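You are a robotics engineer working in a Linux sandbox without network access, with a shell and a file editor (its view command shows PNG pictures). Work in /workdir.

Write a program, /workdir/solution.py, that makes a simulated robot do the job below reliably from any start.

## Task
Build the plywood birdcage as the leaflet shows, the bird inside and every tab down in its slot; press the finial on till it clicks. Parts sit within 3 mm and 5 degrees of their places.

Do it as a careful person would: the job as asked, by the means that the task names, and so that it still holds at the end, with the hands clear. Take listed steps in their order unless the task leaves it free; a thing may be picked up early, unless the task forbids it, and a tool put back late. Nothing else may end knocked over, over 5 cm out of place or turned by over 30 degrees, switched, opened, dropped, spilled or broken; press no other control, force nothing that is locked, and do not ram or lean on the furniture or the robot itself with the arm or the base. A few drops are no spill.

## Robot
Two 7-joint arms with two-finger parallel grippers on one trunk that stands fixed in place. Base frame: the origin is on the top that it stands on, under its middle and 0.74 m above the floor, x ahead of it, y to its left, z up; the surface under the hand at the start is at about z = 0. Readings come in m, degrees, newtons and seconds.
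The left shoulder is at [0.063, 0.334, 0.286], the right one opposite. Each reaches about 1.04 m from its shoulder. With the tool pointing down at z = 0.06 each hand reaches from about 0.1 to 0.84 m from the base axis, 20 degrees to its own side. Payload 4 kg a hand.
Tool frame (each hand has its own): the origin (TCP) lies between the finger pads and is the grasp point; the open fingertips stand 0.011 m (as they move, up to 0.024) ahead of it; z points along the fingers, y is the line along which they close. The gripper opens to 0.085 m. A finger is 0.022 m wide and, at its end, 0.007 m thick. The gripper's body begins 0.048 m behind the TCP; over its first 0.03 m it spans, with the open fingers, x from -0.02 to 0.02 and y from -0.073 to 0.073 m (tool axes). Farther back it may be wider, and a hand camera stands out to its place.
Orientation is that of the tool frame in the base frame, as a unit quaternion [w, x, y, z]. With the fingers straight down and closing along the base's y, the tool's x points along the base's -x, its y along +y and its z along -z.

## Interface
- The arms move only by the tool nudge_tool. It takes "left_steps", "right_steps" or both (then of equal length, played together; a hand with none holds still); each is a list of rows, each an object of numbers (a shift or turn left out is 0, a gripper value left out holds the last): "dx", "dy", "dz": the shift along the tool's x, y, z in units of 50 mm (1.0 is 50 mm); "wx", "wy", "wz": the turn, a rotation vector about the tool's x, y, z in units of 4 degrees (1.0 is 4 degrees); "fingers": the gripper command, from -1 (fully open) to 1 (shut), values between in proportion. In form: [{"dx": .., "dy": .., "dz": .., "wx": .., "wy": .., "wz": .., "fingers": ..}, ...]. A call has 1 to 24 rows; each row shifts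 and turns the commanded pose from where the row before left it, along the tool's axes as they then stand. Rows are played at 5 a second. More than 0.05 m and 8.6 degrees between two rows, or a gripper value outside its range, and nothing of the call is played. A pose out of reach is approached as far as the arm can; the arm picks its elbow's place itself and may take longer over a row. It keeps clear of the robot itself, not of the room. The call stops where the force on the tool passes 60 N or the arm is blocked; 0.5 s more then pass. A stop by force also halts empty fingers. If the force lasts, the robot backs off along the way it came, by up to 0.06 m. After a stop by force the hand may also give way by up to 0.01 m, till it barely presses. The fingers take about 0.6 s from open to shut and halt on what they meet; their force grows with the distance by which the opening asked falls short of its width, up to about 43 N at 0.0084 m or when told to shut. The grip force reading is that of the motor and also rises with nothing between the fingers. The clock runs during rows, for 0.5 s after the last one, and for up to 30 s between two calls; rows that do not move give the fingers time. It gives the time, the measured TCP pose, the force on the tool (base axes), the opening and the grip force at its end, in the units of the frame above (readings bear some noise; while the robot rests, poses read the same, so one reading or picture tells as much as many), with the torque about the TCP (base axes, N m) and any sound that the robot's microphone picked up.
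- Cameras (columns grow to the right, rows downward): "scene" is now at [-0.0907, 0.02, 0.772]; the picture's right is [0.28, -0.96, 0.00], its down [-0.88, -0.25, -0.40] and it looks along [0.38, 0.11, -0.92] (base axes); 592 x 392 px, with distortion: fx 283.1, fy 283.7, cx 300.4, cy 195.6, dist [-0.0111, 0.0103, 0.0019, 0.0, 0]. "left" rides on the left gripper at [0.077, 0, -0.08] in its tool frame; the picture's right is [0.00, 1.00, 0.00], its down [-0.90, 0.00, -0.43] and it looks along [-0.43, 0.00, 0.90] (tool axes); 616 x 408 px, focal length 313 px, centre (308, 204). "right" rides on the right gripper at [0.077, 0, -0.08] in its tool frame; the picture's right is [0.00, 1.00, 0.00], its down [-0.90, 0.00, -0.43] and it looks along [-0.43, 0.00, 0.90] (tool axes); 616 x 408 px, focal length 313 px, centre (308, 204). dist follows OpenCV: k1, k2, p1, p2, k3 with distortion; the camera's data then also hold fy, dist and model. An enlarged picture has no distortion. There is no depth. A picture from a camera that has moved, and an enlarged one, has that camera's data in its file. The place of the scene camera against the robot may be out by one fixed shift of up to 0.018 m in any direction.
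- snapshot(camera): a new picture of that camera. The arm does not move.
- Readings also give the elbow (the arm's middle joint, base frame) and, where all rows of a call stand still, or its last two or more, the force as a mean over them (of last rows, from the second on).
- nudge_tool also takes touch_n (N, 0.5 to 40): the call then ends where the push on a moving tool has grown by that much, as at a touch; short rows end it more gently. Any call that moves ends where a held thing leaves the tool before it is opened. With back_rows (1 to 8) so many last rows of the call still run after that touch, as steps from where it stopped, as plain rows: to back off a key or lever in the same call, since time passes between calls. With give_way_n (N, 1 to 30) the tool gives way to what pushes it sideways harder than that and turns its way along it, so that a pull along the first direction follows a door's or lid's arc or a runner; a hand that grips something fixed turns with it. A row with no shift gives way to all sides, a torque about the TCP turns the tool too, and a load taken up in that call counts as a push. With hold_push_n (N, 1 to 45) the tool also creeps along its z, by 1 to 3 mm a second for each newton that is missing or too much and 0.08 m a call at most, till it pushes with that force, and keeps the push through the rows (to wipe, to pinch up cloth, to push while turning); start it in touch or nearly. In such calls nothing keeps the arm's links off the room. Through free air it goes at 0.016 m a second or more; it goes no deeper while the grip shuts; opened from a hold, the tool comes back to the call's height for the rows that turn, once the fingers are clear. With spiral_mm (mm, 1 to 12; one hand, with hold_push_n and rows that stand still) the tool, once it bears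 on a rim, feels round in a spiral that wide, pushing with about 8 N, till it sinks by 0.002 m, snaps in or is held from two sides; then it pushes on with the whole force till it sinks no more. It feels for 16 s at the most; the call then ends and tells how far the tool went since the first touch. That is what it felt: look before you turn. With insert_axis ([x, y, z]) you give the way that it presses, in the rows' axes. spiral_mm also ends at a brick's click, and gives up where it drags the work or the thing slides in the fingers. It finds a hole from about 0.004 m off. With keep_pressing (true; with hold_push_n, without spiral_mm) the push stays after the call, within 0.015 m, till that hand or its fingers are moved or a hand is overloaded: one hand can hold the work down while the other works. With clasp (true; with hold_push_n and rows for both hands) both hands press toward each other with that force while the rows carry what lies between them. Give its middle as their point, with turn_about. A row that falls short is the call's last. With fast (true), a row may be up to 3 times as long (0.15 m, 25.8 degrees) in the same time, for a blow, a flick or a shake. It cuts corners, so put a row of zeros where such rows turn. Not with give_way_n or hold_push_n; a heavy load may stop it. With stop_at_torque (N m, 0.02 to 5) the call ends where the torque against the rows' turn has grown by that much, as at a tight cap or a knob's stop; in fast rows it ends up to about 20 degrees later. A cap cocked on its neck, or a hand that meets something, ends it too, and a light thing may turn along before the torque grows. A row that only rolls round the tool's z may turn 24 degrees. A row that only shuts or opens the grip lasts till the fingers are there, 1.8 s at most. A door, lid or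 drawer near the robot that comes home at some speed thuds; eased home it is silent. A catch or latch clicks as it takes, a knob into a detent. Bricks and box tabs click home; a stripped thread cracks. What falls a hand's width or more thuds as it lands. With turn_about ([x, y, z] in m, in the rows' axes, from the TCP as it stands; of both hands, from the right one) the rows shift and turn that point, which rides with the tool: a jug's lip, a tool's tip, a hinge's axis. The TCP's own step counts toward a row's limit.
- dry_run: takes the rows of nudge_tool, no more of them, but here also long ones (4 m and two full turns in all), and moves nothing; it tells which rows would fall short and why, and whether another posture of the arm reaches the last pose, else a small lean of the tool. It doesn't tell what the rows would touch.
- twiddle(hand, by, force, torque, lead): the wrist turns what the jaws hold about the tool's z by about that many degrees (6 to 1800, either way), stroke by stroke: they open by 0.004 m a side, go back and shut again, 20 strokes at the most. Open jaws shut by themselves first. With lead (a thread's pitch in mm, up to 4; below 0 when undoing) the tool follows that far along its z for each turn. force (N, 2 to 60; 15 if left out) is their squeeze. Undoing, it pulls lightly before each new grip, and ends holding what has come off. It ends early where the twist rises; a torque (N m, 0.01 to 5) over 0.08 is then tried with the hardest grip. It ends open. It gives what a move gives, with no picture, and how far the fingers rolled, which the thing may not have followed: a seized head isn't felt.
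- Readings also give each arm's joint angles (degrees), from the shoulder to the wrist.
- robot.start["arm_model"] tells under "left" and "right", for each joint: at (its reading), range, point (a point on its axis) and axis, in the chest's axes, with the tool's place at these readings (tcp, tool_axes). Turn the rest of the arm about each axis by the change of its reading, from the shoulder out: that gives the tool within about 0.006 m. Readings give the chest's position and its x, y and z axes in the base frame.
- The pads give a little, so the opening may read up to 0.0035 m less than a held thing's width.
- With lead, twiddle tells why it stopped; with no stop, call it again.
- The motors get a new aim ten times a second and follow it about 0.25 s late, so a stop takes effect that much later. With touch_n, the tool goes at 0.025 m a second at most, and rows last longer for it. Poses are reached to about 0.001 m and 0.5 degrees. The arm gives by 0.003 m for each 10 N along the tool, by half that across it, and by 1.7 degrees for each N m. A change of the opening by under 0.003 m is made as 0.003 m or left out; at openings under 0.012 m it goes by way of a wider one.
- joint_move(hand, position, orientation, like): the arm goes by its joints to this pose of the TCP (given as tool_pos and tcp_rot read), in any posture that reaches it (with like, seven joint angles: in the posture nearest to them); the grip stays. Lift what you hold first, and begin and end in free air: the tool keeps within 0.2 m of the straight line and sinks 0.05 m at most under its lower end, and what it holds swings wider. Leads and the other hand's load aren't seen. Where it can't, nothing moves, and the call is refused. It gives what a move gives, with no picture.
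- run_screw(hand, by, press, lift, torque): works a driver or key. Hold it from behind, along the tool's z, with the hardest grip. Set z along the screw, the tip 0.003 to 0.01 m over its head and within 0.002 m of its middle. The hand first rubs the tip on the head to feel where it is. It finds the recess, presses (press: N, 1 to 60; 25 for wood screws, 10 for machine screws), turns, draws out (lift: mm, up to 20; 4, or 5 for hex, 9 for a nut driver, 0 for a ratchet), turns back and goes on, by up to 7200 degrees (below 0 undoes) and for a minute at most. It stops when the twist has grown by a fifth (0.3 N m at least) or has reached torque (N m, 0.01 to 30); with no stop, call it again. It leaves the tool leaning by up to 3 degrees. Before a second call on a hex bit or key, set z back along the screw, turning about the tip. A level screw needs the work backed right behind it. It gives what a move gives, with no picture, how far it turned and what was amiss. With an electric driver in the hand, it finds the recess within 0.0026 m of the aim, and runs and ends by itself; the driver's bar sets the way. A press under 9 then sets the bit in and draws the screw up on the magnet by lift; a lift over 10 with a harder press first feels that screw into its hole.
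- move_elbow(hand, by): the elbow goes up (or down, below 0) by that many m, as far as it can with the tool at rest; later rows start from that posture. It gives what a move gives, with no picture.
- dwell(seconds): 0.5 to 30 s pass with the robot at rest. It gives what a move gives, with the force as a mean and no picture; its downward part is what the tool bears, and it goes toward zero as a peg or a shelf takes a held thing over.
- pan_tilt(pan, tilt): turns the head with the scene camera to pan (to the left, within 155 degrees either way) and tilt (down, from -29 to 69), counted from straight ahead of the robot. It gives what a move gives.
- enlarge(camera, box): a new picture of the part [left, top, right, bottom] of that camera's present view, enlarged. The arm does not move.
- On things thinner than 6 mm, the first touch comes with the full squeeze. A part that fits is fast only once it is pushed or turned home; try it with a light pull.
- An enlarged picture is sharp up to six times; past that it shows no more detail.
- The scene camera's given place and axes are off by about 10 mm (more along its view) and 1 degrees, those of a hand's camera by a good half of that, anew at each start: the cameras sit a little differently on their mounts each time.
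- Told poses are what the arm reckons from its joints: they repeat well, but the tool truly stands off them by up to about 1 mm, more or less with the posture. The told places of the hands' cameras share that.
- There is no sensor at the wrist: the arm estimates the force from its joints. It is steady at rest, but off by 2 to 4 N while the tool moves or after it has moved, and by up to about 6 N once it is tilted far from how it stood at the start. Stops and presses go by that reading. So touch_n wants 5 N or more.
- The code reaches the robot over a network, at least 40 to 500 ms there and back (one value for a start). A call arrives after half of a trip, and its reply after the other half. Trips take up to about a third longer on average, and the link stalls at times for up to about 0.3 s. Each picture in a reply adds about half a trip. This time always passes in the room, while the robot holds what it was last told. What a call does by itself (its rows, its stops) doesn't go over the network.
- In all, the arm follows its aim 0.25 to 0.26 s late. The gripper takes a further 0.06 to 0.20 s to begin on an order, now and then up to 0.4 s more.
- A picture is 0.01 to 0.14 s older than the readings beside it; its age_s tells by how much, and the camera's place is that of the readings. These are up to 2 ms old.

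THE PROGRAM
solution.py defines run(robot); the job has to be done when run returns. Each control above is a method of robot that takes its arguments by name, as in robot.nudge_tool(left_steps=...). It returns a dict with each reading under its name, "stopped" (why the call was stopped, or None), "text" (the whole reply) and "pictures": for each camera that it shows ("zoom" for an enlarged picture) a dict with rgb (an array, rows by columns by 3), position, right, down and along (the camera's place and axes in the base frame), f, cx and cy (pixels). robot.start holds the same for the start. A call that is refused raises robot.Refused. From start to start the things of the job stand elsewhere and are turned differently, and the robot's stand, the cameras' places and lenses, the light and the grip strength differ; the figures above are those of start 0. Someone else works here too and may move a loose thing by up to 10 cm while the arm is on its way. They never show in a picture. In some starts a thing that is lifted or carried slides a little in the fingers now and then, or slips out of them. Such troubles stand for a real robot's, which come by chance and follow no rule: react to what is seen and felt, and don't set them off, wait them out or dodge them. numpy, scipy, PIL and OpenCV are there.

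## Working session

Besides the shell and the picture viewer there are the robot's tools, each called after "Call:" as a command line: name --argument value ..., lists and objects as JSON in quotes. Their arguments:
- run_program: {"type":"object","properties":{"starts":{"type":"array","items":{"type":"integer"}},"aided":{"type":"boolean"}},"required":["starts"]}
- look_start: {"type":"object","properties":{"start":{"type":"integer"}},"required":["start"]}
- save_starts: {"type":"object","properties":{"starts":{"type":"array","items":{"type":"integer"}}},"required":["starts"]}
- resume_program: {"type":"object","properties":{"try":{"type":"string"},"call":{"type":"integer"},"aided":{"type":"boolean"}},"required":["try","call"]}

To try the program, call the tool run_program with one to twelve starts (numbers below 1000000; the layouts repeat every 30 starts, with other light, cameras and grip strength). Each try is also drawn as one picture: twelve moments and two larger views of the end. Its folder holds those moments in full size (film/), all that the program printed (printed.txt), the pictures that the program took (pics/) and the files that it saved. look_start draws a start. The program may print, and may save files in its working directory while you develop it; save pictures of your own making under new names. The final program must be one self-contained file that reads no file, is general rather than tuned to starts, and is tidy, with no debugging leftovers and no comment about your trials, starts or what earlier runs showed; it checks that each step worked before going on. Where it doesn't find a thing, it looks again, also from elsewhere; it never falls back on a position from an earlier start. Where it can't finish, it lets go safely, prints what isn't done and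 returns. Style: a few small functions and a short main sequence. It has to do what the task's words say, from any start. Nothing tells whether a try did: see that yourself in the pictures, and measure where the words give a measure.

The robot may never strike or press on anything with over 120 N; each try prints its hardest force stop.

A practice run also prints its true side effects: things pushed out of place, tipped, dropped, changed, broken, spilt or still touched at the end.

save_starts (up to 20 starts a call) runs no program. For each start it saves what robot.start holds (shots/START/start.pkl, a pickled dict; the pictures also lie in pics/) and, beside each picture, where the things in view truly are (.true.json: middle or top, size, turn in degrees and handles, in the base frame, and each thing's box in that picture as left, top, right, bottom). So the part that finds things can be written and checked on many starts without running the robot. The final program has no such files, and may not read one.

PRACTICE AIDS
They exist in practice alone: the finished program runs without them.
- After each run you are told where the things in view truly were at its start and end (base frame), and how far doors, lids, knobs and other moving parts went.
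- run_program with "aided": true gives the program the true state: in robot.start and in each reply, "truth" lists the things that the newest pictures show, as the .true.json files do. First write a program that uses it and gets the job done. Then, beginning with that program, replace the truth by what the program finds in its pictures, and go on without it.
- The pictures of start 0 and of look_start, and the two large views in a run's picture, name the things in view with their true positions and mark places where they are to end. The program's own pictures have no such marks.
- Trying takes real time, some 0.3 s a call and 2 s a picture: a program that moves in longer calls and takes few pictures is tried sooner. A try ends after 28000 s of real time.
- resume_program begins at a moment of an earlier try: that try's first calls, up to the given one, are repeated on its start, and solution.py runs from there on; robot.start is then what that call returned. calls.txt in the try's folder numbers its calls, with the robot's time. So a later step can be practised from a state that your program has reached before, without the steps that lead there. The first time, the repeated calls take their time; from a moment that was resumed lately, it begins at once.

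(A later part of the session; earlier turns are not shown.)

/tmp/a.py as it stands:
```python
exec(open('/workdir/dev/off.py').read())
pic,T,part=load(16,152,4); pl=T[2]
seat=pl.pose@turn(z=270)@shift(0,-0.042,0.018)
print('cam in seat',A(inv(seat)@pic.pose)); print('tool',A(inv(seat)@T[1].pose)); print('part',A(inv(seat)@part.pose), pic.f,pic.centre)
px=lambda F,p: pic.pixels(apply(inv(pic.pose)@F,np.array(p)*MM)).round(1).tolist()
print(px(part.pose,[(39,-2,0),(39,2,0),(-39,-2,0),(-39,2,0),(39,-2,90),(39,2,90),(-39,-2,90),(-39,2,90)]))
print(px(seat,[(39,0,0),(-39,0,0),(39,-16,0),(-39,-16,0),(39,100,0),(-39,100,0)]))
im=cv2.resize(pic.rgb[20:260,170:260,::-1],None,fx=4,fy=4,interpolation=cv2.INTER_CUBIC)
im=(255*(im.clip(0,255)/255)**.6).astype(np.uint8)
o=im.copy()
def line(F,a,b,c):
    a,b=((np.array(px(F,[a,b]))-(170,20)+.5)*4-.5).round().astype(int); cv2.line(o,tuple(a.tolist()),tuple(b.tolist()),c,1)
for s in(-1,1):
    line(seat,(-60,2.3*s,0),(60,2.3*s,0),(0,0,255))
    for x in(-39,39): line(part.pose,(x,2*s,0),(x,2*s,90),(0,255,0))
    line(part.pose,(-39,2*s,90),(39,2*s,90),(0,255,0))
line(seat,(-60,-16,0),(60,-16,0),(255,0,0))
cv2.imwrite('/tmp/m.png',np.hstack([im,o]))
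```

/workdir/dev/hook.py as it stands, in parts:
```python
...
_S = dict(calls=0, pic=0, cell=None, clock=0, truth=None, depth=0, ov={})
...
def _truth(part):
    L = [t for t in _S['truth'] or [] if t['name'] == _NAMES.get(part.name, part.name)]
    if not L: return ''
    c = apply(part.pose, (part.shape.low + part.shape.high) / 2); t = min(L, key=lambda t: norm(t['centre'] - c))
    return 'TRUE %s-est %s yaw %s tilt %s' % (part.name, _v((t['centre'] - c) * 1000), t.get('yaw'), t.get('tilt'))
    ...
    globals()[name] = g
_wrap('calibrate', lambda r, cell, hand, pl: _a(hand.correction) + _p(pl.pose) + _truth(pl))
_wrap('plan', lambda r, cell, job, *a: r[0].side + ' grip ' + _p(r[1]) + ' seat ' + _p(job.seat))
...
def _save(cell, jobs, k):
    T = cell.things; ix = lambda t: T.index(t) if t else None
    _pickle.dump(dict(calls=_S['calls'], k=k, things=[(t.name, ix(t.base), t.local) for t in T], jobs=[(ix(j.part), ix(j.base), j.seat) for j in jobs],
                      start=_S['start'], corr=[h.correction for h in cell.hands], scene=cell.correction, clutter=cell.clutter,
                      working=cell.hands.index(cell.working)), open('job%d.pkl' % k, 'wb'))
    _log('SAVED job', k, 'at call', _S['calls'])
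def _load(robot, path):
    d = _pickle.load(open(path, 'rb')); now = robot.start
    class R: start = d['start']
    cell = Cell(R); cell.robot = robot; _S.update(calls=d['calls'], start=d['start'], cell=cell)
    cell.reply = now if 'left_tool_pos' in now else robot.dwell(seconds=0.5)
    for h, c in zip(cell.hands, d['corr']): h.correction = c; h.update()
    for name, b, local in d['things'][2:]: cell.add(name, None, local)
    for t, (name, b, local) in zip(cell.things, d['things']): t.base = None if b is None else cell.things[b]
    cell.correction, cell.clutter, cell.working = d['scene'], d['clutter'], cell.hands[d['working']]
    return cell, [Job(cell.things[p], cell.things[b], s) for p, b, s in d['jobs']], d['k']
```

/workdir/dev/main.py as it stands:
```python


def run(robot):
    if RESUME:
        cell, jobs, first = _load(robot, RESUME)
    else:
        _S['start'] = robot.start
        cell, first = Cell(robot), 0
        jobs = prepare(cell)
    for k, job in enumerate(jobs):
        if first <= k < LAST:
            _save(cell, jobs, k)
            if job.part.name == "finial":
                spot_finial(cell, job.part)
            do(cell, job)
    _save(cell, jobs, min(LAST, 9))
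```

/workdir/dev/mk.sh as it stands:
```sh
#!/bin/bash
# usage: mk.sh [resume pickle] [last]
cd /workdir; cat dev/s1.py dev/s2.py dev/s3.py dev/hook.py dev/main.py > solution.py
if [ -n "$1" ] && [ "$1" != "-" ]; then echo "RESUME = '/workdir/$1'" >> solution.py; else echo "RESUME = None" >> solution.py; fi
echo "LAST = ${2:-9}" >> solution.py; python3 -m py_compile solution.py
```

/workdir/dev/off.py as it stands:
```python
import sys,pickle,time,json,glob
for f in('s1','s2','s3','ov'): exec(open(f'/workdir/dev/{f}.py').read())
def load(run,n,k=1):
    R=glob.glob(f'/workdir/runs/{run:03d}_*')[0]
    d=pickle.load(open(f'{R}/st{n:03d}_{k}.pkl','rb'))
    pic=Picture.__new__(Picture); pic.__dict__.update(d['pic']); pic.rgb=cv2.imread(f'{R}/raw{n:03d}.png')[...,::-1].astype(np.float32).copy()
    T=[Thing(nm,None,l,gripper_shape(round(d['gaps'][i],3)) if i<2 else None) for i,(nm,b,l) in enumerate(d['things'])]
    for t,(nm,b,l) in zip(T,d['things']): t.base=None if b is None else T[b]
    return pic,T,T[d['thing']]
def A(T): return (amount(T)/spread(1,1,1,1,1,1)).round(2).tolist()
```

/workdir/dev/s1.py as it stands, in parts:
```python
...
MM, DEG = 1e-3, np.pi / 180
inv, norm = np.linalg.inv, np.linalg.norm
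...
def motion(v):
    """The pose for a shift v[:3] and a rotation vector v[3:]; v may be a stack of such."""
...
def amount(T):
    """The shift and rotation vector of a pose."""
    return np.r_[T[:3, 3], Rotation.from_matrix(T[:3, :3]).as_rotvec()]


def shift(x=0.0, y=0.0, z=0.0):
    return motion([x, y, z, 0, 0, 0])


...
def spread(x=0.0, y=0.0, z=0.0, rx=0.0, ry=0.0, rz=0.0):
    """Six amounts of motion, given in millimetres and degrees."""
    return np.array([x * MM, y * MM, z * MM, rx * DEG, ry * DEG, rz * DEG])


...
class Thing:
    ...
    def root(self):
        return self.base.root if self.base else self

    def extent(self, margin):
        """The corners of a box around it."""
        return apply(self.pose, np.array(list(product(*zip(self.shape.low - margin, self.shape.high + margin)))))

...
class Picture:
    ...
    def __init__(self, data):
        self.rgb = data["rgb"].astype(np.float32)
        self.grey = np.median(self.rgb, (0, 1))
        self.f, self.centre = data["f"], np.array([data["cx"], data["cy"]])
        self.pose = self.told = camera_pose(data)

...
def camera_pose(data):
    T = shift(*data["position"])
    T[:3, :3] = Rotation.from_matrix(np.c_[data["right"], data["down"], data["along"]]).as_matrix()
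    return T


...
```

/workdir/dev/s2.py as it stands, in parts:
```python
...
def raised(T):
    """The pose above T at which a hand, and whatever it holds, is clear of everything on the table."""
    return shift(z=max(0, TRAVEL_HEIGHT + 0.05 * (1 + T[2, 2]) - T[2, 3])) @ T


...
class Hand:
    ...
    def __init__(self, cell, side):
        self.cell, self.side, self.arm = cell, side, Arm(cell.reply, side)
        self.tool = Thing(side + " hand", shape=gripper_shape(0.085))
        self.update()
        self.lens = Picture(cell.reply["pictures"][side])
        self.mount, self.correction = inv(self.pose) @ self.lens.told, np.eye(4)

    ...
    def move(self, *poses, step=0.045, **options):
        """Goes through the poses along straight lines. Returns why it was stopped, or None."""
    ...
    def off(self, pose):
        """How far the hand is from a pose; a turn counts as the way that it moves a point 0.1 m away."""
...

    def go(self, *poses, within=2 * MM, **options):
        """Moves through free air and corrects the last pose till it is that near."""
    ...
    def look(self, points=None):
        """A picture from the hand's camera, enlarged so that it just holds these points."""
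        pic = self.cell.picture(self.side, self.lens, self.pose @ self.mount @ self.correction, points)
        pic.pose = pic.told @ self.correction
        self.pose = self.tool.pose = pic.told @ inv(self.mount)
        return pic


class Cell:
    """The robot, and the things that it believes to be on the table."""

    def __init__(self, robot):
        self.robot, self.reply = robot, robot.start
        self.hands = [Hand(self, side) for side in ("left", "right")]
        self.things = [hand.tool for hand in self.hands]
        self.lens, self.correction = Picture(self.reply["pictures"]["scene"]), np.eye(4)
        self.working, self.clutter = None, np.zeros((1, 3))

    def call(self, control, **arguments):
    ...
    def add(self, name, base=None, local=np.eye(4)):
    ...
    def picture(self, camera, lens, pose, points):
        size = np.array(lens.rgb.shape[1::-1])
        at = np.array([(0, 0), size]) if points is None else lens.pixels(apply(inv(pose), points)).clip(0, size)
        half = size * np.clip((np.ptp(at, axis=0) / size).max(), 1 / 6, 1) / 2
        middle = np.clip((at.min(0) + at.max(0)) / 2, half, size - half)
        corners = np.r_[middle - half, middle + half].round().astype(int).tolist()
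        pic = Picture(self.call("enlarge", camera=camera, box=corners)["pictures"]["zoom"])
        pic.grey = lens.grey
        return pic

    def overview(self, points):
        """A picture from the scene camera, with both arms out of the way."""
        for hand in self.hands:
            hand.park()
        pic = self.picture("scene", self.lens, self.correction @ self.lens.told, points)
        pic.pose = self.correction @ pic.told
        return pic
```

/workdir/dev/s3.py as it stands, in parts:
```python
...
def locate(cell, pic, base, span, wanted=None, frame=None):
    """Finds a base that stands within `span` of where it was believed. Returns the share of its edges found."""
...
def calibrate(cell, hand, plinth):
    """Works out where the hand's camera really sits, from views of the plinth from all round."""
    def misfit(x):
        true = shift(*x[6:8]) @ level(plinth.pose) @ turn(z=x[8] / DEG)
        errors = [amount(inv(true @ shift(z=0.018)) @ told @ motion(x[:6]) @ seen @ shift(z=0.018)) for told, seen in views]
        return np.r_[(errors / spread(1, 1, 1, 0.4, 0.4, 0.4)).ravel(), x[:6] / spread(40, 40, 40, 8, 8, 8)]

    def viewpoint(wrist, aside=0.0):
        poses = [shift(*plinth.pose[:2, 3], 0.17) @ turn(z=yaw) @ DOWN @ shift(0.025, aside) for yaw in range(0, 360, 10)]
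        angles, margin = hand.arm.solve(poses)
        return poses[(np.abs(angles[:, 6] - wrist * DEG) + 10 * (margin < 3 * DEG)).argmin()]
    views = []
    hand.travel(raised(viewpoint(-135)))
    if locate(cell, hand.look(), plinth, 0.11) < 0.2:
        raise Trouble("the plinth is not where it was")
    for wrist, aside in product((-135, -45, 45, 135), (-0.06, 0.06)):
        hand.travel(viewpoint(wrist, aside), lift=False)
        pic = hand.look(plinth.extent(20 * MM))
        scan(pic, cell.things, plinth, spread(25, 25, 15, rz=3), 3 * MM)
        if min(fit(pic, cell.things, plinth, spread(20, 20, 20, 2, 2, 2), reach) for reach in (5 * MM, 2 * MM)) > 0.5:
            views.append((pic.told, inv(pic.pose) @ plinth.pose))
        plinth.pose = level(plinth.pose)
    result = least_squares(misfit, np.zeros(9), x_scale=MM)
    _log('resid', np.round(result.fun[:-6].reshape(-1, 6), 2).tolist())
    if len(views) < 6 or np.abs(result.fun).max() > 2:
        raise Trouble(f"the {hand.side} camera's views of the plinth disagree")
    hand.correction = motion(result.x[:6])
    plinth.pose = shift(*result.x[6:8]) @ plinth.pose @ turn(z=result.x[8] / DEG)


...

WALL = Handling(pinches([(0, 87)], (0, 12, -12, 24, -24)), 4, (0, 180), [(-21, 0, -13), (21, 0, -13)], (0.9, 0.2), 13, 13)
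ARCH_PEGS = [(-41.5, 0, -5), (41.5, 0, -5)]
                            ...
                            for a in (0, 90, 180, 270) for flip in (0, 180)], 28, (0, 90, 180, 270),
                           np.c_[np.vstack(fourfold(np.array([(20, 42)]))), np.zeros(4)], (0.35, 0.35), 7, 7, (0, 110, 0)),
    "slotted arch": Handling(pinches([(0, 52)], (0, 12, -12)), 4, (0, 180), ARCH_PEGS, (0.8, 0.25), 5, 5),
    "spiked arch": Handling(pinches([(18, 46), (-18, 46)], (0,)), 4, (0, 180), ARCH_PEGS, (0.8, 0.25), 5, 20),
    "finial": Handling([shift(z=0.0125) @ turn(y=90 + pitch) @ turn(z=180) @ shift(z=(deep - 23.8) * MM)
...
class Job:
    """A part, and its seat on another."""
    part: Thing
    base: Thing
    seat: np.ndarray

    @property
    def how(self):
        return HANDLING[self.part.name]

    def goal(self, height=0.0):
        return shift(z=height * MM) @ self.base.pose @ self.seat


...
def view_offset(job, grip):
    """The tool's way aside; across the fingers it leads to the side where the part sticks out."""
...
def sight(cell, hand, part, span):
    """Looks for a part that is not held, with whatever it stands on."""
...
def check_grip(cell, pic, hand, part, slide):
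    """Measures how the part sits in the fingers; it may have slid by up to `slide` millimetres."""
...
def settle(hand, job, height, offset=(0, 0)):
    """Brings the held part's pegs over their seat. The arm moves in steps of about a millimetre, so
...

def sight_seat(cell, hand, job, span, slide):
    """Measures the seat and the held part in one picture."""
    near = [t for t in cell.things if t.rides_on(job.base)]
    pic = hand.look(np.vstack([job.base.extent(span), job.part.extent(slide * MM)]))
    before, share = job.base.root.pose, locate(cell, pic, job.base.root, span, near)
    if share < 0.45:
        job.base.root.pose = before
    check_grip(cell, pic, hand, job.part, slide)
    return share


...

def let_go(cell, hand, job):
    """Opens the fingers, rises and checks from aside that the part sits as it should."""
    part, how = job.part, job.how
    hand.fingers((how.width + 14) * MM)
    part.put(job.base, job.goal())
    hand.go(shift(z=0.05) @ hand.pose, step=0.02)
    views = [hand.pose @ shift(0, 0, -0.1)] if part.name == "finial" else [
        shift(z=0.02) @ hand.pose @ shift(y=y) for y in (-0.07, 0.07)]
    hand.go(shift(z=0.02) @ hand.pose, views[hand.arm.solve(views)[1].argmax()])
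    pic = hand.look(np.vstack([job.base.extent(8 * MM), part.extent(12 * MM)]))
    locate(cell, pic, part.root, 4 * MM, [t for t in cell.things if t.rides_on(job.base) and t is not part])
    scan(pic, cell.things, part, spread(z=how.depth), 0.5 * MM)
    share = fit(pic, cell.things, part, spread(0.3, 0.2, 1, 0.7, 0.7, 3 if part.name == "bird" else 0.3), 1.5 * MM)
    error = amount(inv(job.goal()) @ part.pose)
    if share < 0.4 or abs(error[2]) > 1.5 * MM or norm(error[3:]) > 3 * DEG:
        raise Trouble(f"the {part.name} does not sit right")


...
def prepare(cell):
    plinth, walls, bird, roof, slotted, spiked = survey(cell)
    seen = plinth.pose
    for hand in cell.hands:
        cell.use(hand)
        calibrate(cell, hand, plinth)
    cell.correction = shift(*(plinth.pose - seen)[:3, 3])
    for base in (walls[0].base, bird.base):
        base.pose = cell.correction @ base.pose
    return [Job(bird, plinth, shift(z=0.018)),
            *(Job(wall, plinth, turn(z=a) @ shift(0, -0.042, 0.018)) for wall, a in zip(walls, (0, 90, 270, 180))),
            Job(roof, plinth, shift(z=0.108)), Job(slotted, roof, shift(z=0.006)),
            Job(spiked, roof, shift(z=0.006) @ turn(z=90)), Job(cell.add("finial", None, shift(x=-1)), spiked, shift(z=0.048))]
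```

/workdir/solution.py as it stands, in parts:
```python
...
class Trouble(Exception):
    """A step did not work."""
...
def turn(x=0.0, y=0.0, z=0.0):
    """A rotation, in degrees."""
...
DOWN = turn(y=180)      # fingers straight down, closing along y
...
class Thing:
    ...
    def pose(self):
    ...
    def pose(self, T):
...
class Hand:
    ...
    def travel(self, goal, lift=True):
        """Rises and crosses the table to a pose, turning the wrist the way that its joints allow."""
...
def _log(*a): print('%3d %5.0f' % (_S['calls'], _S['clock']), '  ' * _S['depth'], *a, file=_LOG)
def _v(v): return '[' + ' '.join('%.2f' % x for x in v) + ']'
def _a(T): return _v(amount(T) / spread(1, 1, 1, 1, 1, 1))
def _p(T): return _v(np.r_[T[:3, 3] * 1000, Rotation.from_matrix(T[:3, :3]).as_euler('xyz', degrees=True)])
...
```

View /tmp/m.png

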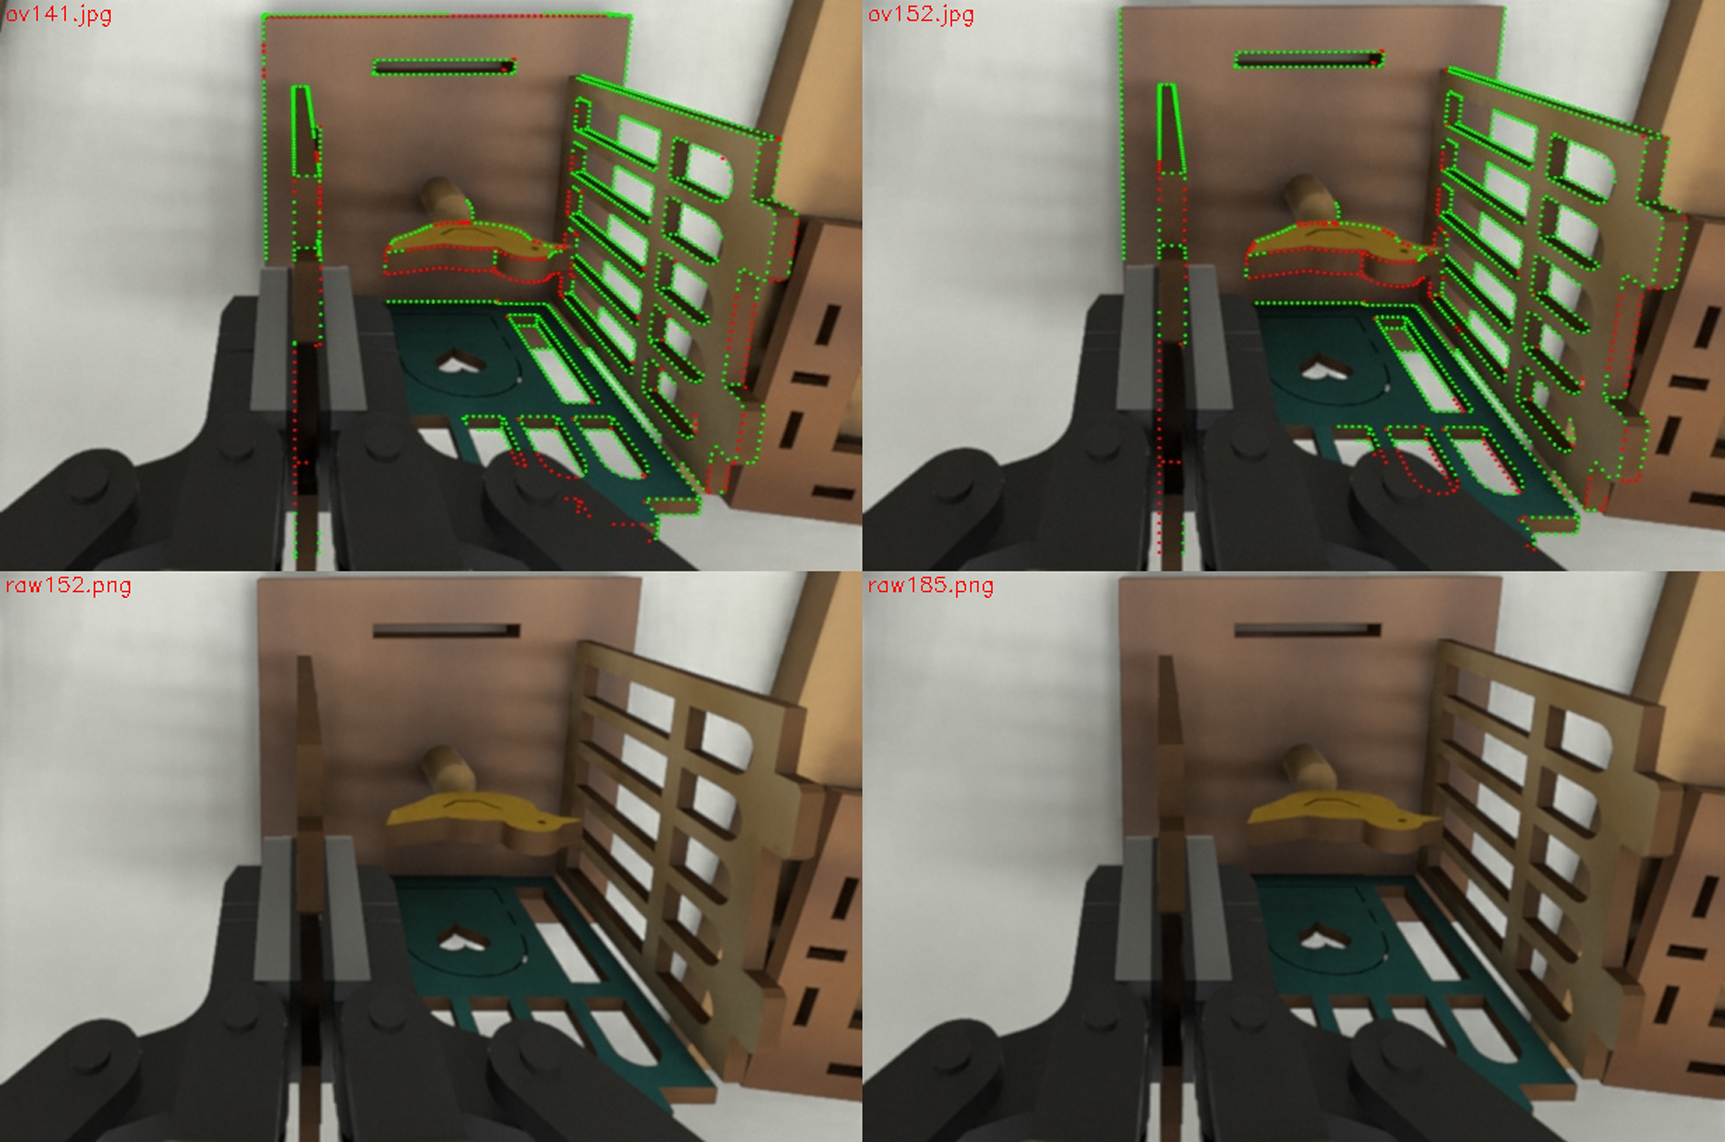

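```bash
cd /workdir && sed -i 's/load(16,152,4); pl=T\[2\]/load(16,152,3); pl=T[2]; fit(pic,T,part,spread(0.5, 0.2, 0.5, 0.2, 0.5, 0.2), 0.8 * MM, T[1].pose)/' /tmp/a.py && rm /tmp/m.png && python3 /tmp/a.py
```

```text
cam in seat [-67.71, -4.36, 205.91, 120.2, 119.69, 13.6]
tool [2.4, -2.97, 105.71, -0.05, -168.51, -0.06]
part [2.04, -2.17, 15.98, 0.14, -0.38, -0.15] 479.3 [206.9  95.4]
[[211.8, 236.5], [221.0, 236.6], [211.8, 59.9], [221.8, 59.9], [211.7, 417.7], [227.4, 417.8], [211.6, 123.3], [230.0, 123.3]]
[[220.9, 214.7], [221.2, 49.4], [186.8, 214.7], [184.1, 49.5], [434.8, 214.5], [453.9, 48.4]]
```

View /tmp/m.png

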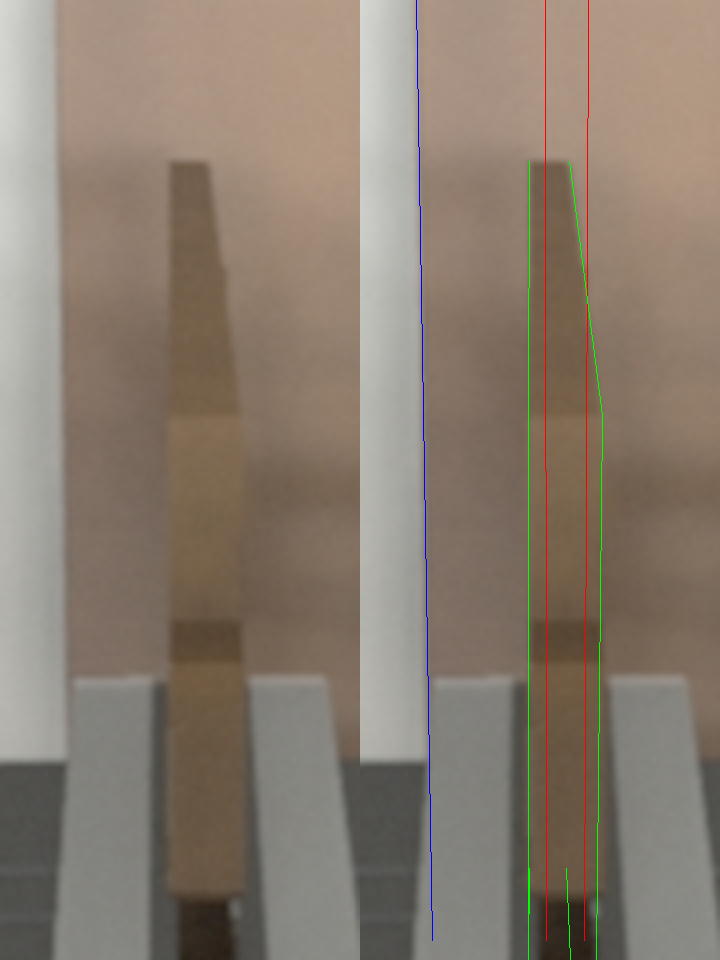

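```bash
cd /workdir && cat > /tmp/a.py <<'E'
exec(open('/workdir/dev/off.py').read())
for s in (0,2,5):
  st=pickle.load(open(f'shots/{s}/start.pkl','rb'))
  for side in('left','right'):
    P=shift(*st[side+'_tool_pos']); P[:3,:3]=Rotation.from_quat(np.roll(st[side+'_tcp_rot'],-1)).as_matrix()
    print(s,side,A(P),A(inv(P)@camera_pose(st['pictures'][side])), st['pictures'][side].get('age_s'))
E
python3 /tmp/a.py; ls runs/016_start2/pics | head -5;  ls runs/016_start2/pics | tail -4; cat runs/016_start2/pics/$(ls runs/016_start2/pics | grep json | tail -1) | head -c 900; ls runs; ls runs/014*
```

```text
0 left [433.0, 415.7, 312.1, 0.0, 180.0, 0.0] [77.7, -0.7, -79.7, -19.97, -20.06, 88.35] 0.036
0 right [374.5, -31.6, 343.1, 0.0, 180.0, 0.0] [75.5, -0.4, -79.4, -19.92, -20.0, 88.29] 0.054
2 left [442.0, 317.3, 248.5, 0.0, 179.89, 0.18] [75.74, 0.26, -79.55, -19.95, -19.98, 88.32] 0.031
2 right [368.6, -73.8, 345.7, 0.0, 180.0, 0.0] [77.6, 1.1, -79.5, -19.91, -19.95, 88.34] 0.05
5 left [468.7, 275.1, 331.1, 0.0, 180.0, 0.0] [76.3, 0.5, -79.5, -19.95, -20.01, 88.4] 0.038
5 right [442.6, -126.5, 329.2, 0.0, 179.89, 0.18] [78.14, 0.46, -79.46, -19.87, -19.98, 88.43] 0.035
000_left.json
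000_left.png
000_right.json
000_right.png
000_scene.json
215_zoom.json
215_zoom.png
236_zoom.json
236_zoom.png
{"position": [0.2959, 0.1385, 0.2195], "right": [0.1779, -0.984, -0.0016], "down": [-0.9548, -0.173, 0.242], "along": [-0.2383, -0.0416, -0.9703], "f": 483.4, "cx": 206.0, "cy": 92.7, "age_s": 0.03}003_start1
004_start0
005_start0
006_start0
007_start0
008_start1
008_start2
008_start3
009_start1
010_start10
010_start2
010_start3
010_start5
010_start6
010_start7
010_start8
010_start9
011_start0
011_start11
011_start17
011_start27
012_start0
013_start0
014_start0
015_start2
016_start2
017_start2
calls.txt
film
film.png
log.txt
pics
printed.txt
q.pkl
solution.py
```

```bash
cd /workdir && cat > dev/x2.py <<'E'

def do(cell, job):
    hand = cell.hands[1]
    def rep(tag):
        P = hand.pose.copy()
        r = cell.robot.enlarge(camera='right', box=[200, 100, 400, 233])
        s = cell.robot.snapshot(camera='right')
        _log(tag, _p(P), 'zoom', _v((inv(P) @ camera_pose(r['pictures']['zoom']))[:3, 3] * 1000), 'snap', _v((inv(P) @ camera_pose(s['pictures']['right']))[:3, 3] * 1000),
             _a(inv(hand.mount) @ inv(P) @ camera_pose(r['pictures']['zoom'])), s.get('right_tool_pos'), 'nudge pics', list(cell.reply.get('pictures', {})))
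    rep('a')
    for x, y, z, yaw, lean in ((0.3, 0, 0.25, 0, 0), (0.3, 0, 0.25, 90, 0), (0.3, 0, 0.25, 180, 0), (0.3, 0, 0.25, -90, 0), (0.4, -0.2, 0.25, 0, 0), (0.3, 0.25, 0.25, 0, 0), (0.3, 0.25, 0.25, 0, 12)):
        hand.travel(shift(x, y, z) @ turn(z=yaw) @ turn(y=lean) @ DOWN); rep('b')
    raise Trouble('done')
E
dev/mk.sh runs/016_start2/job3.pkl 4; cat dev/x2.py >> solution.py
```

```text
(no output)
```

Call:
resume_program --try "016_start2" --call 127

```text
start 2: the program crashed; ended at 219 s after 24 calls; force stops 0; side effects: none; picture: runs/018_start2/film.png
truly, at the start (base frame, m): cage plinth middle [0.249, 0.085, 0.009], turned -171.0 degrees; cage door middle [0.248, 0.294, 0.06], turned -98.0 degrees; cage side middle [0.308, 0.285, 0.06], turned -98.0 degrees; cage side middle [0.367, 0.276, 0.06], turned -98.0 degrees; cage side middle [0.426, 0.268, 0.06], turned -98.0 degrees; yellow bird middle [0.298, -0.064, 0.04], turned -88.0 degrees; roof frame middle [0.209, -0.093, 0.025], turned -88.0 degrees; slotted arch middle [0.354, -0.088, 0.035], turned -88.0 degrees; spiked arch middle [0.414, -0.086, 0.04], turned -88.0 degrees; yellow finial middle [0.496, -0.203, 0.008], turned 108.0 degrees; slotted stand middle [0.337, 0.281, 0.009], turned -98.0 degrees; birdcage leaflet middle [0.621, 0.073, 0.133], turned -84.0 degrees; parts board middle [0.291, -0.09, 0.011], turned -88.0 degrees; button tin middle [0.383, 0.65, 0.008], turned -110.0 degrees; dark arm middle [0.388, -0.318, 0.008], turned 0.0 degrees; tape dispenser middle [0.678, 0.58, 0.036], turned -76.0 degrees
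truly, at the end (base frame, m): cage plinth middle [0.246, 0.083, 0.009], turned -170.0 degrees; cage door middle [0.205, 0.076, 0.06], turned -80.0 degrees; cage side middle [0.254, 0.042, 0.06], turned 10.0 degrees; cage side middle [0.367, 0.276, 0.06], turned -98.0 degrees; cage side middle [0.426, 0.268, 0.06], turned -98.0 degrees; yellow bird middle [0.246, 0.084, 0.044], turned -80.0 degrees; roof frame middle [0.208, -0.093, 0.025], turned -88.0 degrees; slotted arch middle [0.353, -0.088, 0.035], turned -88.0 degrees; spiked arch middle [0.413, -0.086, 0.04], turned -88.0 degrees; yellow finial middle [0.496, -0.203, 0.008], turned 108.0 degrees; slotted stand middle [0.337, 0.281, 0.009], turned -98.0 degrees; ribbon reel middle [0.268, 0.65, 0.008], turned -75.0 degrees; button tin middle [0.383, 0.65, 0.008], turned -110.0 degrees; birdcage leaflet middle [0.621, 0.073, 0.133], turned -84.0 degrees; parts board middle [0.291, -0.09, 0.011], turned -88.0 degrees
Traceback (most recent call last):
  File "solution.py", line 1109, in run
    do(cell, job)
    ~~^^^^^^^^^^^
  File "solution.py", line 1125, in do
    raise Trouble('done')
<run_path>.Trouble: done
```

```bash
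cd /workdir; cat runs/018_start2/log.txt
```

```text
127     0  SAVED job 3 at call 127
127     0  a [240.10 109.80 175.50 179.94 -11.76 -169.38] zoom [77.35 1.17 -79.50] snap [77.33 1.27 -79.51] [0.07 0.23 0.11 -0.06 0.10 0.01] None nudge pics ['zoom']
128   191  b [299.90 -1.00 249.80 179.89 -0.11 -179.89] zoom [77.66 1.31 -79.44] snap [77.76 1.41 -79.54] [0.21 -0.08 0.03 -0.03 0.02 0.03] None nudge pics []
130   200  b [300.30 -0.80 249.50 -179.92 0.40 -90.08] zoom [75.54 0.88 -79.84] snap [75.44 0.88 -79.94] [-0.22 2.01 0.58 -0.06 0.03 0.02] None nudge pics []
131   204  b [299.60 0.30 249.70 179.89 0.00 0.00] zoom [76.50 -1.14 -79.70] snap [76.50 -1.14 -79.70] [-2.24 1.08 0.29 -0.16 -0.01 0.04] None nudge pics []
132   208  b [299.90 0.50 249.50 179.92 0.08 89.84] zoom [77.99 -0.71 -79.61] snap [77.99 -0.71 -79.51] [-1.81 -0.30 -0.27 -0.11 0.01 -0.06] None nudge pics []
133   212  b [400.00 -199.60 249.70 179.89 -0.11 -179.66] zoom [77.65 1.22 -79.64] snap [77.65 1.42 -79.54] [0.12 0.01 -0.15 -0.06 -0.02 0.05] None nudge pics []
134   216  b [303.50 249.90 250.50 180.00 0.11 179.54] zoom [77.45 0.68 -79.76] snap [77.55 0.68 -79.46] [-0.42 0.25 -0.17 -0.01 0.05 -0.02] None nudge pics []
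135   219  b [298.30 250.40 249.20 179.87 -11.93 -179.87] zoom [77.32 1.01 -79.53] snap [77.32 1.01 -79.53] [-0.09 0.27 0.10 0.00 0.01 0.00] None nudge pics []
```

```bash
cd /workdir && cat > dev/ed.py <<'E'
def sub(f,a,b):
    f='/workdir/dev/'+f; s=open(f).read(); assert s.count(a)==1,(f,a,s.count(a)); open(f,'w').write(s.replace(a,b))
def between(f,a,b,new):
    f='/workdir/dev/'+f; s=open(f).read(); i=s.index(a); j=s.index(b,i) if b else len(s); open(f,'w').write(s[:i]+new+s[j:])
E
python3 - <<'E'
exec(open('/workdir/dev/ed.py').read())
sub('s1.py','self.pose = self.told = camera_pose(data)','self.pose = camera_pose(data)')
sub('s2.py','self.mount, self.correction = inv(self.pose) @ self.lens.told, np.eye(4)','self.mount = inv(self.pose) @ self.lens.pose')
between('s2.py','        pic = self.cell.picture(self.side','\n\nclass Cell','''        return self.cell.picture(self.side, self.lens, self.pose @ self.mount, points)
''')
sub('s2.py','pic.grey = lens.grey','pic.grey, pic.pose = lens.grey, pose')
between('s2.py','        pic = self.picture("scene"',None,'''        return self.picture("scene", self.lens, self.correction @ self.lens.pose, points)
''')
sub('s3.py','views.append((pic.told,','views.append((pic.pose,')
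sub('s3.py','hand.correction = motion(result.x[:6])','hand.mount = hand.mount @ motion(result.x[:6])')
sub('hook.py','_a(hand.correction) + _p(pl.pose)','_a(hand.mount) + _p(pl.pose)')
sub('hook.py','corr=[h.correction for','corr=[h.mount for')
sub('hook.py','h.correction = c;','h.mount = c;')
sub('s3.py',"    _log('resid', np.round(result.fun[:-6].reshape(-1, 6), 2).tolist())\n","")
E
cat > dev/x1.py <<'E'

def insert(cell, hand, job, grip):
    part, how = job.part, job.how
    hand.mount = shift(0.077, 0, -0.08) @ shift(*-(inv(_P0) @ hand.lens.pose)[:3, 3]) @ inv(_P0) @ hand.lens.pose @ hand.mount
    def look():
        pic = hand.look(np.vstack([job.base.extent(12*MM), part.extent(10 * MM)]))
        _S['quiet'] = 1
        b = job.base.pose
        locate(cell, pic, job.base, 6*MM, [job.base]); check_grip(cell, pic, hand, part, 10)
        _S['quiet'] = 0
        return _a(inv(b) @ job.base.pose)
    err = lambda: amount(inv(job.goal()) @ part.pose) / spread(1,1,1,1,1,1)
    hand.travel(raised(job.goal() @ inv(part.local)))
    hand.go(job.goal(28) @ inv(part.local), step=0.02); look()
    rng = np.random.default_rng(0)
    for mode in (0, 1) * 10:
        g = job.goal(26) @ shift(*rng.uniform(-1, 1, 2) * MM) @ inv(part.local)
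        if mode: hand.move(shift(z=3 * MM) @ g, g, step=2 * MM, touch_n=6)
        else: hand.move(g, touch_n=6); hand.move(shift(*rng.uniform(-1, 1, 2) * MM) @ hand.pose, touch_n=6)
        a = err(); hand.move(shift(z=-5 * MM) @ hand.pose, step=2.5 * MM, touch_n=7); b = err()
        _log('DRIFT', mode, _v(a), _v(b - a))
    how.play = (0.45, 0.2)
    for x, y in [(0, y) for y in (-0.9, -0.6, -0.3, 0, 0.3, 0.6, 0.9)] + [(x, 0) for x in (-2, -1.2, 1.2, 2)]:
        settle(hand, job, 17, (x, y)); e0 = err()
        hand.move(shift(z=-24 * MM) @ hand.pose, step=2.5 * MM, touch_n=7); e1 = err()
        hand.move(shift(z=(0.019 - (inv(job.goal()) @ part.pose)[2, 3])) @ hand.pose, step=5 * MM)
        _log('TRIAL', x, y, _v(e0), _v(e1), 'moved', look())
    raise Trouble('done')
_pick = pick
def pick(cell, hand, part, grip):
    global _P0
    st = _S['start']; _P0 = shift(*st['right_tool_pos']); _P0[:3,:3] = Rotation.from_quat(np.roll(st['right_tcp_rot'], -1)).as_matrix()
    hand.mount = shift(0.077, 0, -0.08) @ shift(*-(inv(_P0) @ hand.lens.pose)[:3, 3]) @ inv(_P0) @ hand.lens.pose @ hand.mount
    _pick(cell, hand, part, grip)
E
sed -i '4d' dev/x1.py; sed -n 1,6p dev/x1.py; dev/mk.sh runs/016_start2/job3.pkl 4; cat dev/x1.py >> solution.py
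```

```text
def insert(cell, hand, job, grip):
    part, how = job.part, job.how
    def look():
        pic = hand.look(np.vstack([job.base.extent(12*MM), part.extent(10 * MM)]))
        _S['quiet'] = 1
```

Call:
resume_program --try "016_start2" --call 127

```text
start 2: the program crashed; ended at 340 s after 139 calls; force stops 0; side effects: cage side is still touched; picture: runs/019_start2/film.png
truly, at the start (base frame, m): cage plinth middle [0.249, 0.085, 0.009], turned -171.0 degrees; cage door middle [0.248, 0.294, 0.06], turned -98.0 degrees; cage side middle [0.308, 0.285, 0.06], turned -98.0 degrees; cage side middle [0.367, 0.276, 0.06], turned -98.0 degrees; cage side middle [0.426, 0.268, 0.06], turned -98.0 degrees; yellow bird middle [0.298, -0.064, 0.04], turned -88.0 degrees; roof frame middle [0.209, -0.093, 0.025], turned -88.0 degrees; slotted arch middle [0.354, -0.088, 0.035], turned -88.0 degrees; spiked arch middle [0.414, -0.086, 0.04], turned -88.0 degrees; yellow finial middle [0.496, -0.203, 0.008], turned 108.0 degrees; slotted stand middle [0.337, 0.281, 0.009], turned -98.0 degrees; birdcage leaflet middle [0.621, 0.073, 0.133], turned -84.0 degrees; parts board middle [0.291, -0.09, 0.011], turned -88.0 degrees; button tin middle [0.383, 0.65, 0.008], turned -110.0 degrees; dark arm middle [0.388, -0.318, 0.008], turned 0.0 degrees; tape dispenser middle [0.678, 0.58, 0.036], turned -76.0 degrees
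truly, at the end (base frame, m): cage plinth middle [0.246, 0.082, 0.009], turned -170.0 degrees; cage door middle [0.205, 0.074, 0.06], turned -80.0 degrees; cage side middle [0.254, 0.04, 0.06], turned 10.0 degrees; cage side middle [0.237, 0.123, 0.079], turned -170.0 degrees; cage side middle [0.426, 0.268, 0.06], turned -98.0 degrees; yellow bird middle [0.246, 0.082, 0.044], turned -80.0 degrees; roof frame middle [0.208, -0.093, 0.025], turned -88.0 degrees; slotted arch middle [0.353, -0.088, 0.035], turned -88.0 degrees; spiked arch middle [0.413, -0.086, 0.04], turned -88.0 degrees; yellow finial middle [0.496, -0.203, 0.008], turned 108.0 degrees; slotted stand middle [0.337, 0.281, 0.009], turned -98.0 degrees; parts board middle [0.291, -0.09, 0.011], turned -88.0 degrees; ribbon reel middle [0.268, 0.65, 0.008], turned -75.0 degrees; button tin middle [0.383, 0.65, 0.008], turned -110.0 degrees; birdcage leaflet middle [0.621, 0.073, 0.133], turned -84.0 degrees
Traceback (most recent call last):
  File "solution.py", line 1103, in run
    do(cell, job)
    ~~^^^^^^^^^^^
  File "solution.py", line 979, in do
    insert(cell, hand, job, grip)
    ~~~~~~^^^^^^^^^^^^^^^^^^^^^^^
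  File "solution.py", line 1133, in insert
    raise Trouble('done')
<run_path>.Trouble: done
```

```bash
cd /workdir; grep -E 'TRIAL|= slid|DRIFT' runs/019_start2/log.txt | sed -e 's/  */ /g' | awk '/TRIAL|DRIFT/ || NR<2' | cut -c1-330
```

```text
139 209 = slid [-0.06 -0.34 -0.31 0.01 -0.16 -0.03] calls 0
142 212 DRIFT 0 [0.42 1.29 25.52 0.08 0.28 0.11] [1.00 -0.10 -4.90 -0.01 0.00 -0.11]
144 215 DRIFT 1 [0.01 0.38 26.41 0.13 -0.31 -0.02] [0.08 -0.12 -4.50 0.00 0.00 0.00]
147 217 DRIFT 0 [0.28 0.74 25.91 0.13 -0.31 -0.02] [-0.04 -0.79 -5.40 0.01 -0.00 0.11]
149 220 DRIFT 1 [-0.02 -0.05 25.82 0.08 0.28 0.11] [0.71 -0.15 -4.80 0.01 0.11 -0.00]
152 223 DRIFT 0 [0.31 -0.57 26.22 -0.33 -0.27 0.03] [-0.17 -0.36 -4.90 0.01 -0.00 0.11]
154 226 DRIFT 1 [0.20 0.19 25.62 0.26 0.26 -0.37] [0.13 0.18 -4.80 0.00 0.00 0.00]
157 229 DRIFT 0 [1.03 0.02 25.62 -0.08 -0.05 0.01] [-0.30 0.05 -4.40 0.00 0.00 0.00]
159 232 DRIFT 1 [0.43 0.03 25.82 -0.08 -0.05 0.01] [-0.32 0.46 -5.30 0.00 0.00 0.00]
162 234 DRIFT 0 [-0.53 -1.32 26.12 -0.08 -0.05 0.01] [-0.38 0.17 -4.70 0.00 0.00 0.00]
164 237 DRIFT 1 [0.29 -0.15 26.02 -0.08 -0.05 0.01] [-0.25 -0.24 -4.70 0.01 -0.00 0.11]
167 240 DRIFT 0 [0.69 -0.11 25.92 0.29 0.03 0.09] [0.00 0.02 -5.00 0.01 -0.00 0.11]
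169 243 DRIFT 1 [0.36 -0.62 26.42 -0.09 0.05 -0.22] [-0.18 0.21 -5.10 0.11 -0.01 -0.01]
172 246 DRIFT 0 [-0.87 1.03 26.12 -0.09 0.05 -0.22] [-0.08 0.19 -5.50 0.11 -0.01 -0.01]
174 249 DRIFT 1 [-0.18 -0.22 26.92 -0.16 0.07 0.25] [1.10 -0.10 -5.20 0.00 0.00 0.00]
177 252 DRIFT 0 [-0.17 -1.84 25.32 -0.09 0.05 -0.22] [-0.16 0.23 -4.40 0.00 0.00 0.00]
179 254 DRIFT 1 [-0.43 0.65 26.22 -0.14 0.07 0.37] [-0.27 -0.81 -5.20 0.10 -0.01 -0.13]
182 257 DRIFT 0 [-1.36 1.93 25.92 0.02 -0.07 -0.12] [0.76 0.27 -5.10 0.00 0.00 0.00]
184 260 DRIFT 1 [0.48 -1.35 26.32 0.02 -0.07 -0.12] [-0.39 -0.44 -4.60 0.00 0.00 0.00]
187 263 DRIFT 0 [0.20 -1.20 26.02 -0.04 -0.05 0.35] [-0.71 1.22 -5.50 0.11 -0.01 -0.01]
189 266 DRIFT 1 [-0.05 -2.07 26.82 0.02 -0.07 -0.12] [0.08 -0.12 -5.50 0.00 0.00 0.00]
198 274 TRIAL 0 -0.9 [0.01 -1.09 16.12 0.14 -0.08 -0.13] [0.50 -1.18 0.72 0.14 -0.08 -0.13] moved [-0.93 -0.28 -0.01 0.01 -0.00 -0.03]
206 282 TRIAL 0 -0.6 [-0.55 -0.44 16.27 0.07 -0.17 -0.03] [0.27 -0.39 0.77 0.07 -0.17 -0.03] moved [-0.01 0.11 -0.08 0.00 0.00 -0.10]
210 287 TRIAL 0 -0.3 [-0.05 -0.19 17.13 0.02 -0.18 0.05] [-0.11 -0.49 0.83 0.02 -0.18 0.05] moved [-0.04 -0.30 0.06 -0.00 -0.00 0.06]
217 294 TRIAL 0 0 [0.18 -0.17 17.39 0.06 -0.24 0.04] [0.05 0.26 0.89 0.06 -0.24 0.04] moved [0.43 0.09 0.36 -0.00 -0.00 0.11]
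225 301 TRIAL 0 0.3 [-0.45 0.50 16.62 -0.07 -0.11 -0.11] [0.05 -0.10 10.32 -0.07 -0.11 -0.11] moved [0.16 0.07 -0.49 0.00 0.00 -0.16]
233 309 TRIAL 0 0.6 [0.13 0.81 17.26 0.04 -0.22 0.05] [0.04 0.32 0.96 0.04 -0.22 0.05] moved [0.70 0.05 0.26 -0.00 -0.00 0.07]
238 315 TRIAL 0 0.9 [0.21 1.01 16.83 0.00 -0.21 0.01] [-0.24 0.79 0.63 0.00 -0.21 0.01] moved [0.84 -0.23 -0.27 0.00 0.00 0.00]
242 318 TRIAL -2 0 [-2.48 -0.04 17.77 0.04 -0.23 0.01] [-2.49 0.11 13.98 0.07 0.12 0.01] moved [0.20 -0.30 0.15 0.01 -0.00 -0.07]
249 324 TRIAL -1.2 0 [-1.33 0.17 16.98 0.21 -0.15 0.01] [-0.82 0.30 10.78 0.19 -0.26 0.01] moved [0.08 0.53 -0.06 -0.01 0.00 -0.05]
260 335 TRIAL 1.2 0 [1.13 0.11 16.82 0.02 0.13 0.10] [0.39 -0.08 0.62 0.01 0.13 -0.01] moved [0.16 -0.35 0.18 -0.00 -0.00 0.24]
266 340 TRIAL 2 0 [1.90 -0.09 17.62 0.07 0.04 -0.05] [0.71 -0.61 12.02 0.07 0.16 -0.16] moved [0.19 0.24 0.01 0.00 0.00 -0.09]
```

```bash
cd /workdir && python3 - <<'E'
exec(open('/workdir/dev/ed.py').read())
sub('s3.py','(0.9, 0.2), 13, 13)','(0.6, 0.45), 13, 13)')
sub('s3.py','''ARCH_PEGS, (0.8, 0.25), 5, 5)''','''ARCH_PEGS, (0.6, 0.35), 5, 5)''')
sub('s3.py','''ARCH_PEGS, (0.8, 0.25), 5, 20)''','''ARCH_PEGS, (0.6, 0.35), 5, 20)''')
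sub('s3.py','(0.35, 0.35), 7, 7','(0.4, 0.4), 7, 7')
sub('s3.py','''    seat: np.ndarray

''','''    seat: np.ndarray
    guide: list         # the things by which the seat is sighted

''')
between('s3.py','def sight_seat','def let_go','''def sight_seat(cell, hand, job):
    """Measures the seat and the held part in one picture. Returns the share of the seat's edges found."""
    pic = hand.look(np.vstack([thing.extent(10 * MM) for thing in (job.part, *job.guide)]))
    cage = job.base.root
    before, share = cage.pose, locate(cell, pic, cage, 5 * MM, job.guide)
    if share < 0.45:
        cage.pose = before
    check_grip(cell, pic, hand, job.part, 10)
    return share


def insert(cell, hand, job, grip):
    """Carries the held part to its seat, lines it up and lets it down."""
    part, how, aside = job.part, job.how, view_offset(job, grip)

    def over(height):
        return job.goal(height) @ inv(part.local)
    hand.travel(raised(over(0) @ aside))
    sight(cell, hand, job.base, 0.12)
    hand.travel(raised(over(0) @ aside))
    for offset in [(0, 0), (0, 0), (0, 1), (0, -1), (1, 0), (-1, 0)]:
        hand.go(over(how.clear + 14) @ aside, step=0.02)
        if sight_seat(cell, hand, job) < 0.45:
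            raise Trouble(f"the {job.base.root.name} is not where it was")
        hand.go(over(how.clear + 12), step=0.02)
        for height in sorted({how.clear, how.depth}, reverse=True):
            settle(hand, job, height + 4, offset)
        for force in (7, 12, 30)[:2 + (part.name == "finial")]:
            hand.move(shift(z=-(how.depth + 10) * MM) @ hand.pose, step=2.5 * MM, touch_n=force)
            _log('pushed', force, _a(inv(job.goal()) @ part.pose), _truth(part))
            if (inv(job.goal()) @ part.pose)[2, 3] < 2 * MM:
                return
        hand.go(shift(z=(how.clear + 5) * MM) @ hand.pose, step=5 * MM)
    raise Trouble(f"the {part.name} does not go in")


''')
between('s3.py','    return [Job(bird',None,'''    return [Job(bird, plinth, shift(z=0.018), [plinth]),
            *(Job(wall, plinth, turn(z=a) @ shift(0, -0.042, 0.018), [plinth]) for wall, a in zip(walls, (0, 90, 270, 180))),
            Job(roof, plinth, shift(z=0.108), walls),
            Job(slotted, roof, shift(z=0.006), [roof]),
            Job(spiked, roof, shift(z=0.006) @ turn(z=90), [roof]),
            Job(cell.add("finial", None, shift(x=-1)), spiked, shift(z=0.048), [slotted, spiked])]
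''')
sub('hook.py','ix(j.base), j.seat) for','ix(j.base), j.seat, [ix(g) for g in j.guide]) for')
sub('hook.py',"cell.things[b], s) for p, b, s in d['jobs']]","cell.things[b], s, [cell.things[i] for i in g]) for p, b, s, g in d['jobs']]")
E
cat > dev/lg.sh <<'E'
#!/bin/bash
# lg.sh RUNDIR FROM TO [pattern to drop]
awk -v a=$2 -v b=$3 '$1>=a && $1<=b' $1/log.txt | grep -vE "${4:-scan (plinth|stand|board)|settle (left|right)|check_grip|SAVED|changed \[}" | sed -e 's/  */ /g; s/-0\.00/0/g; s/0\.00/0/g' | cut -c1-210
E
chmod +x dev/lg.sh; dev/mk.sh - 9
```

```text
(no output)
```

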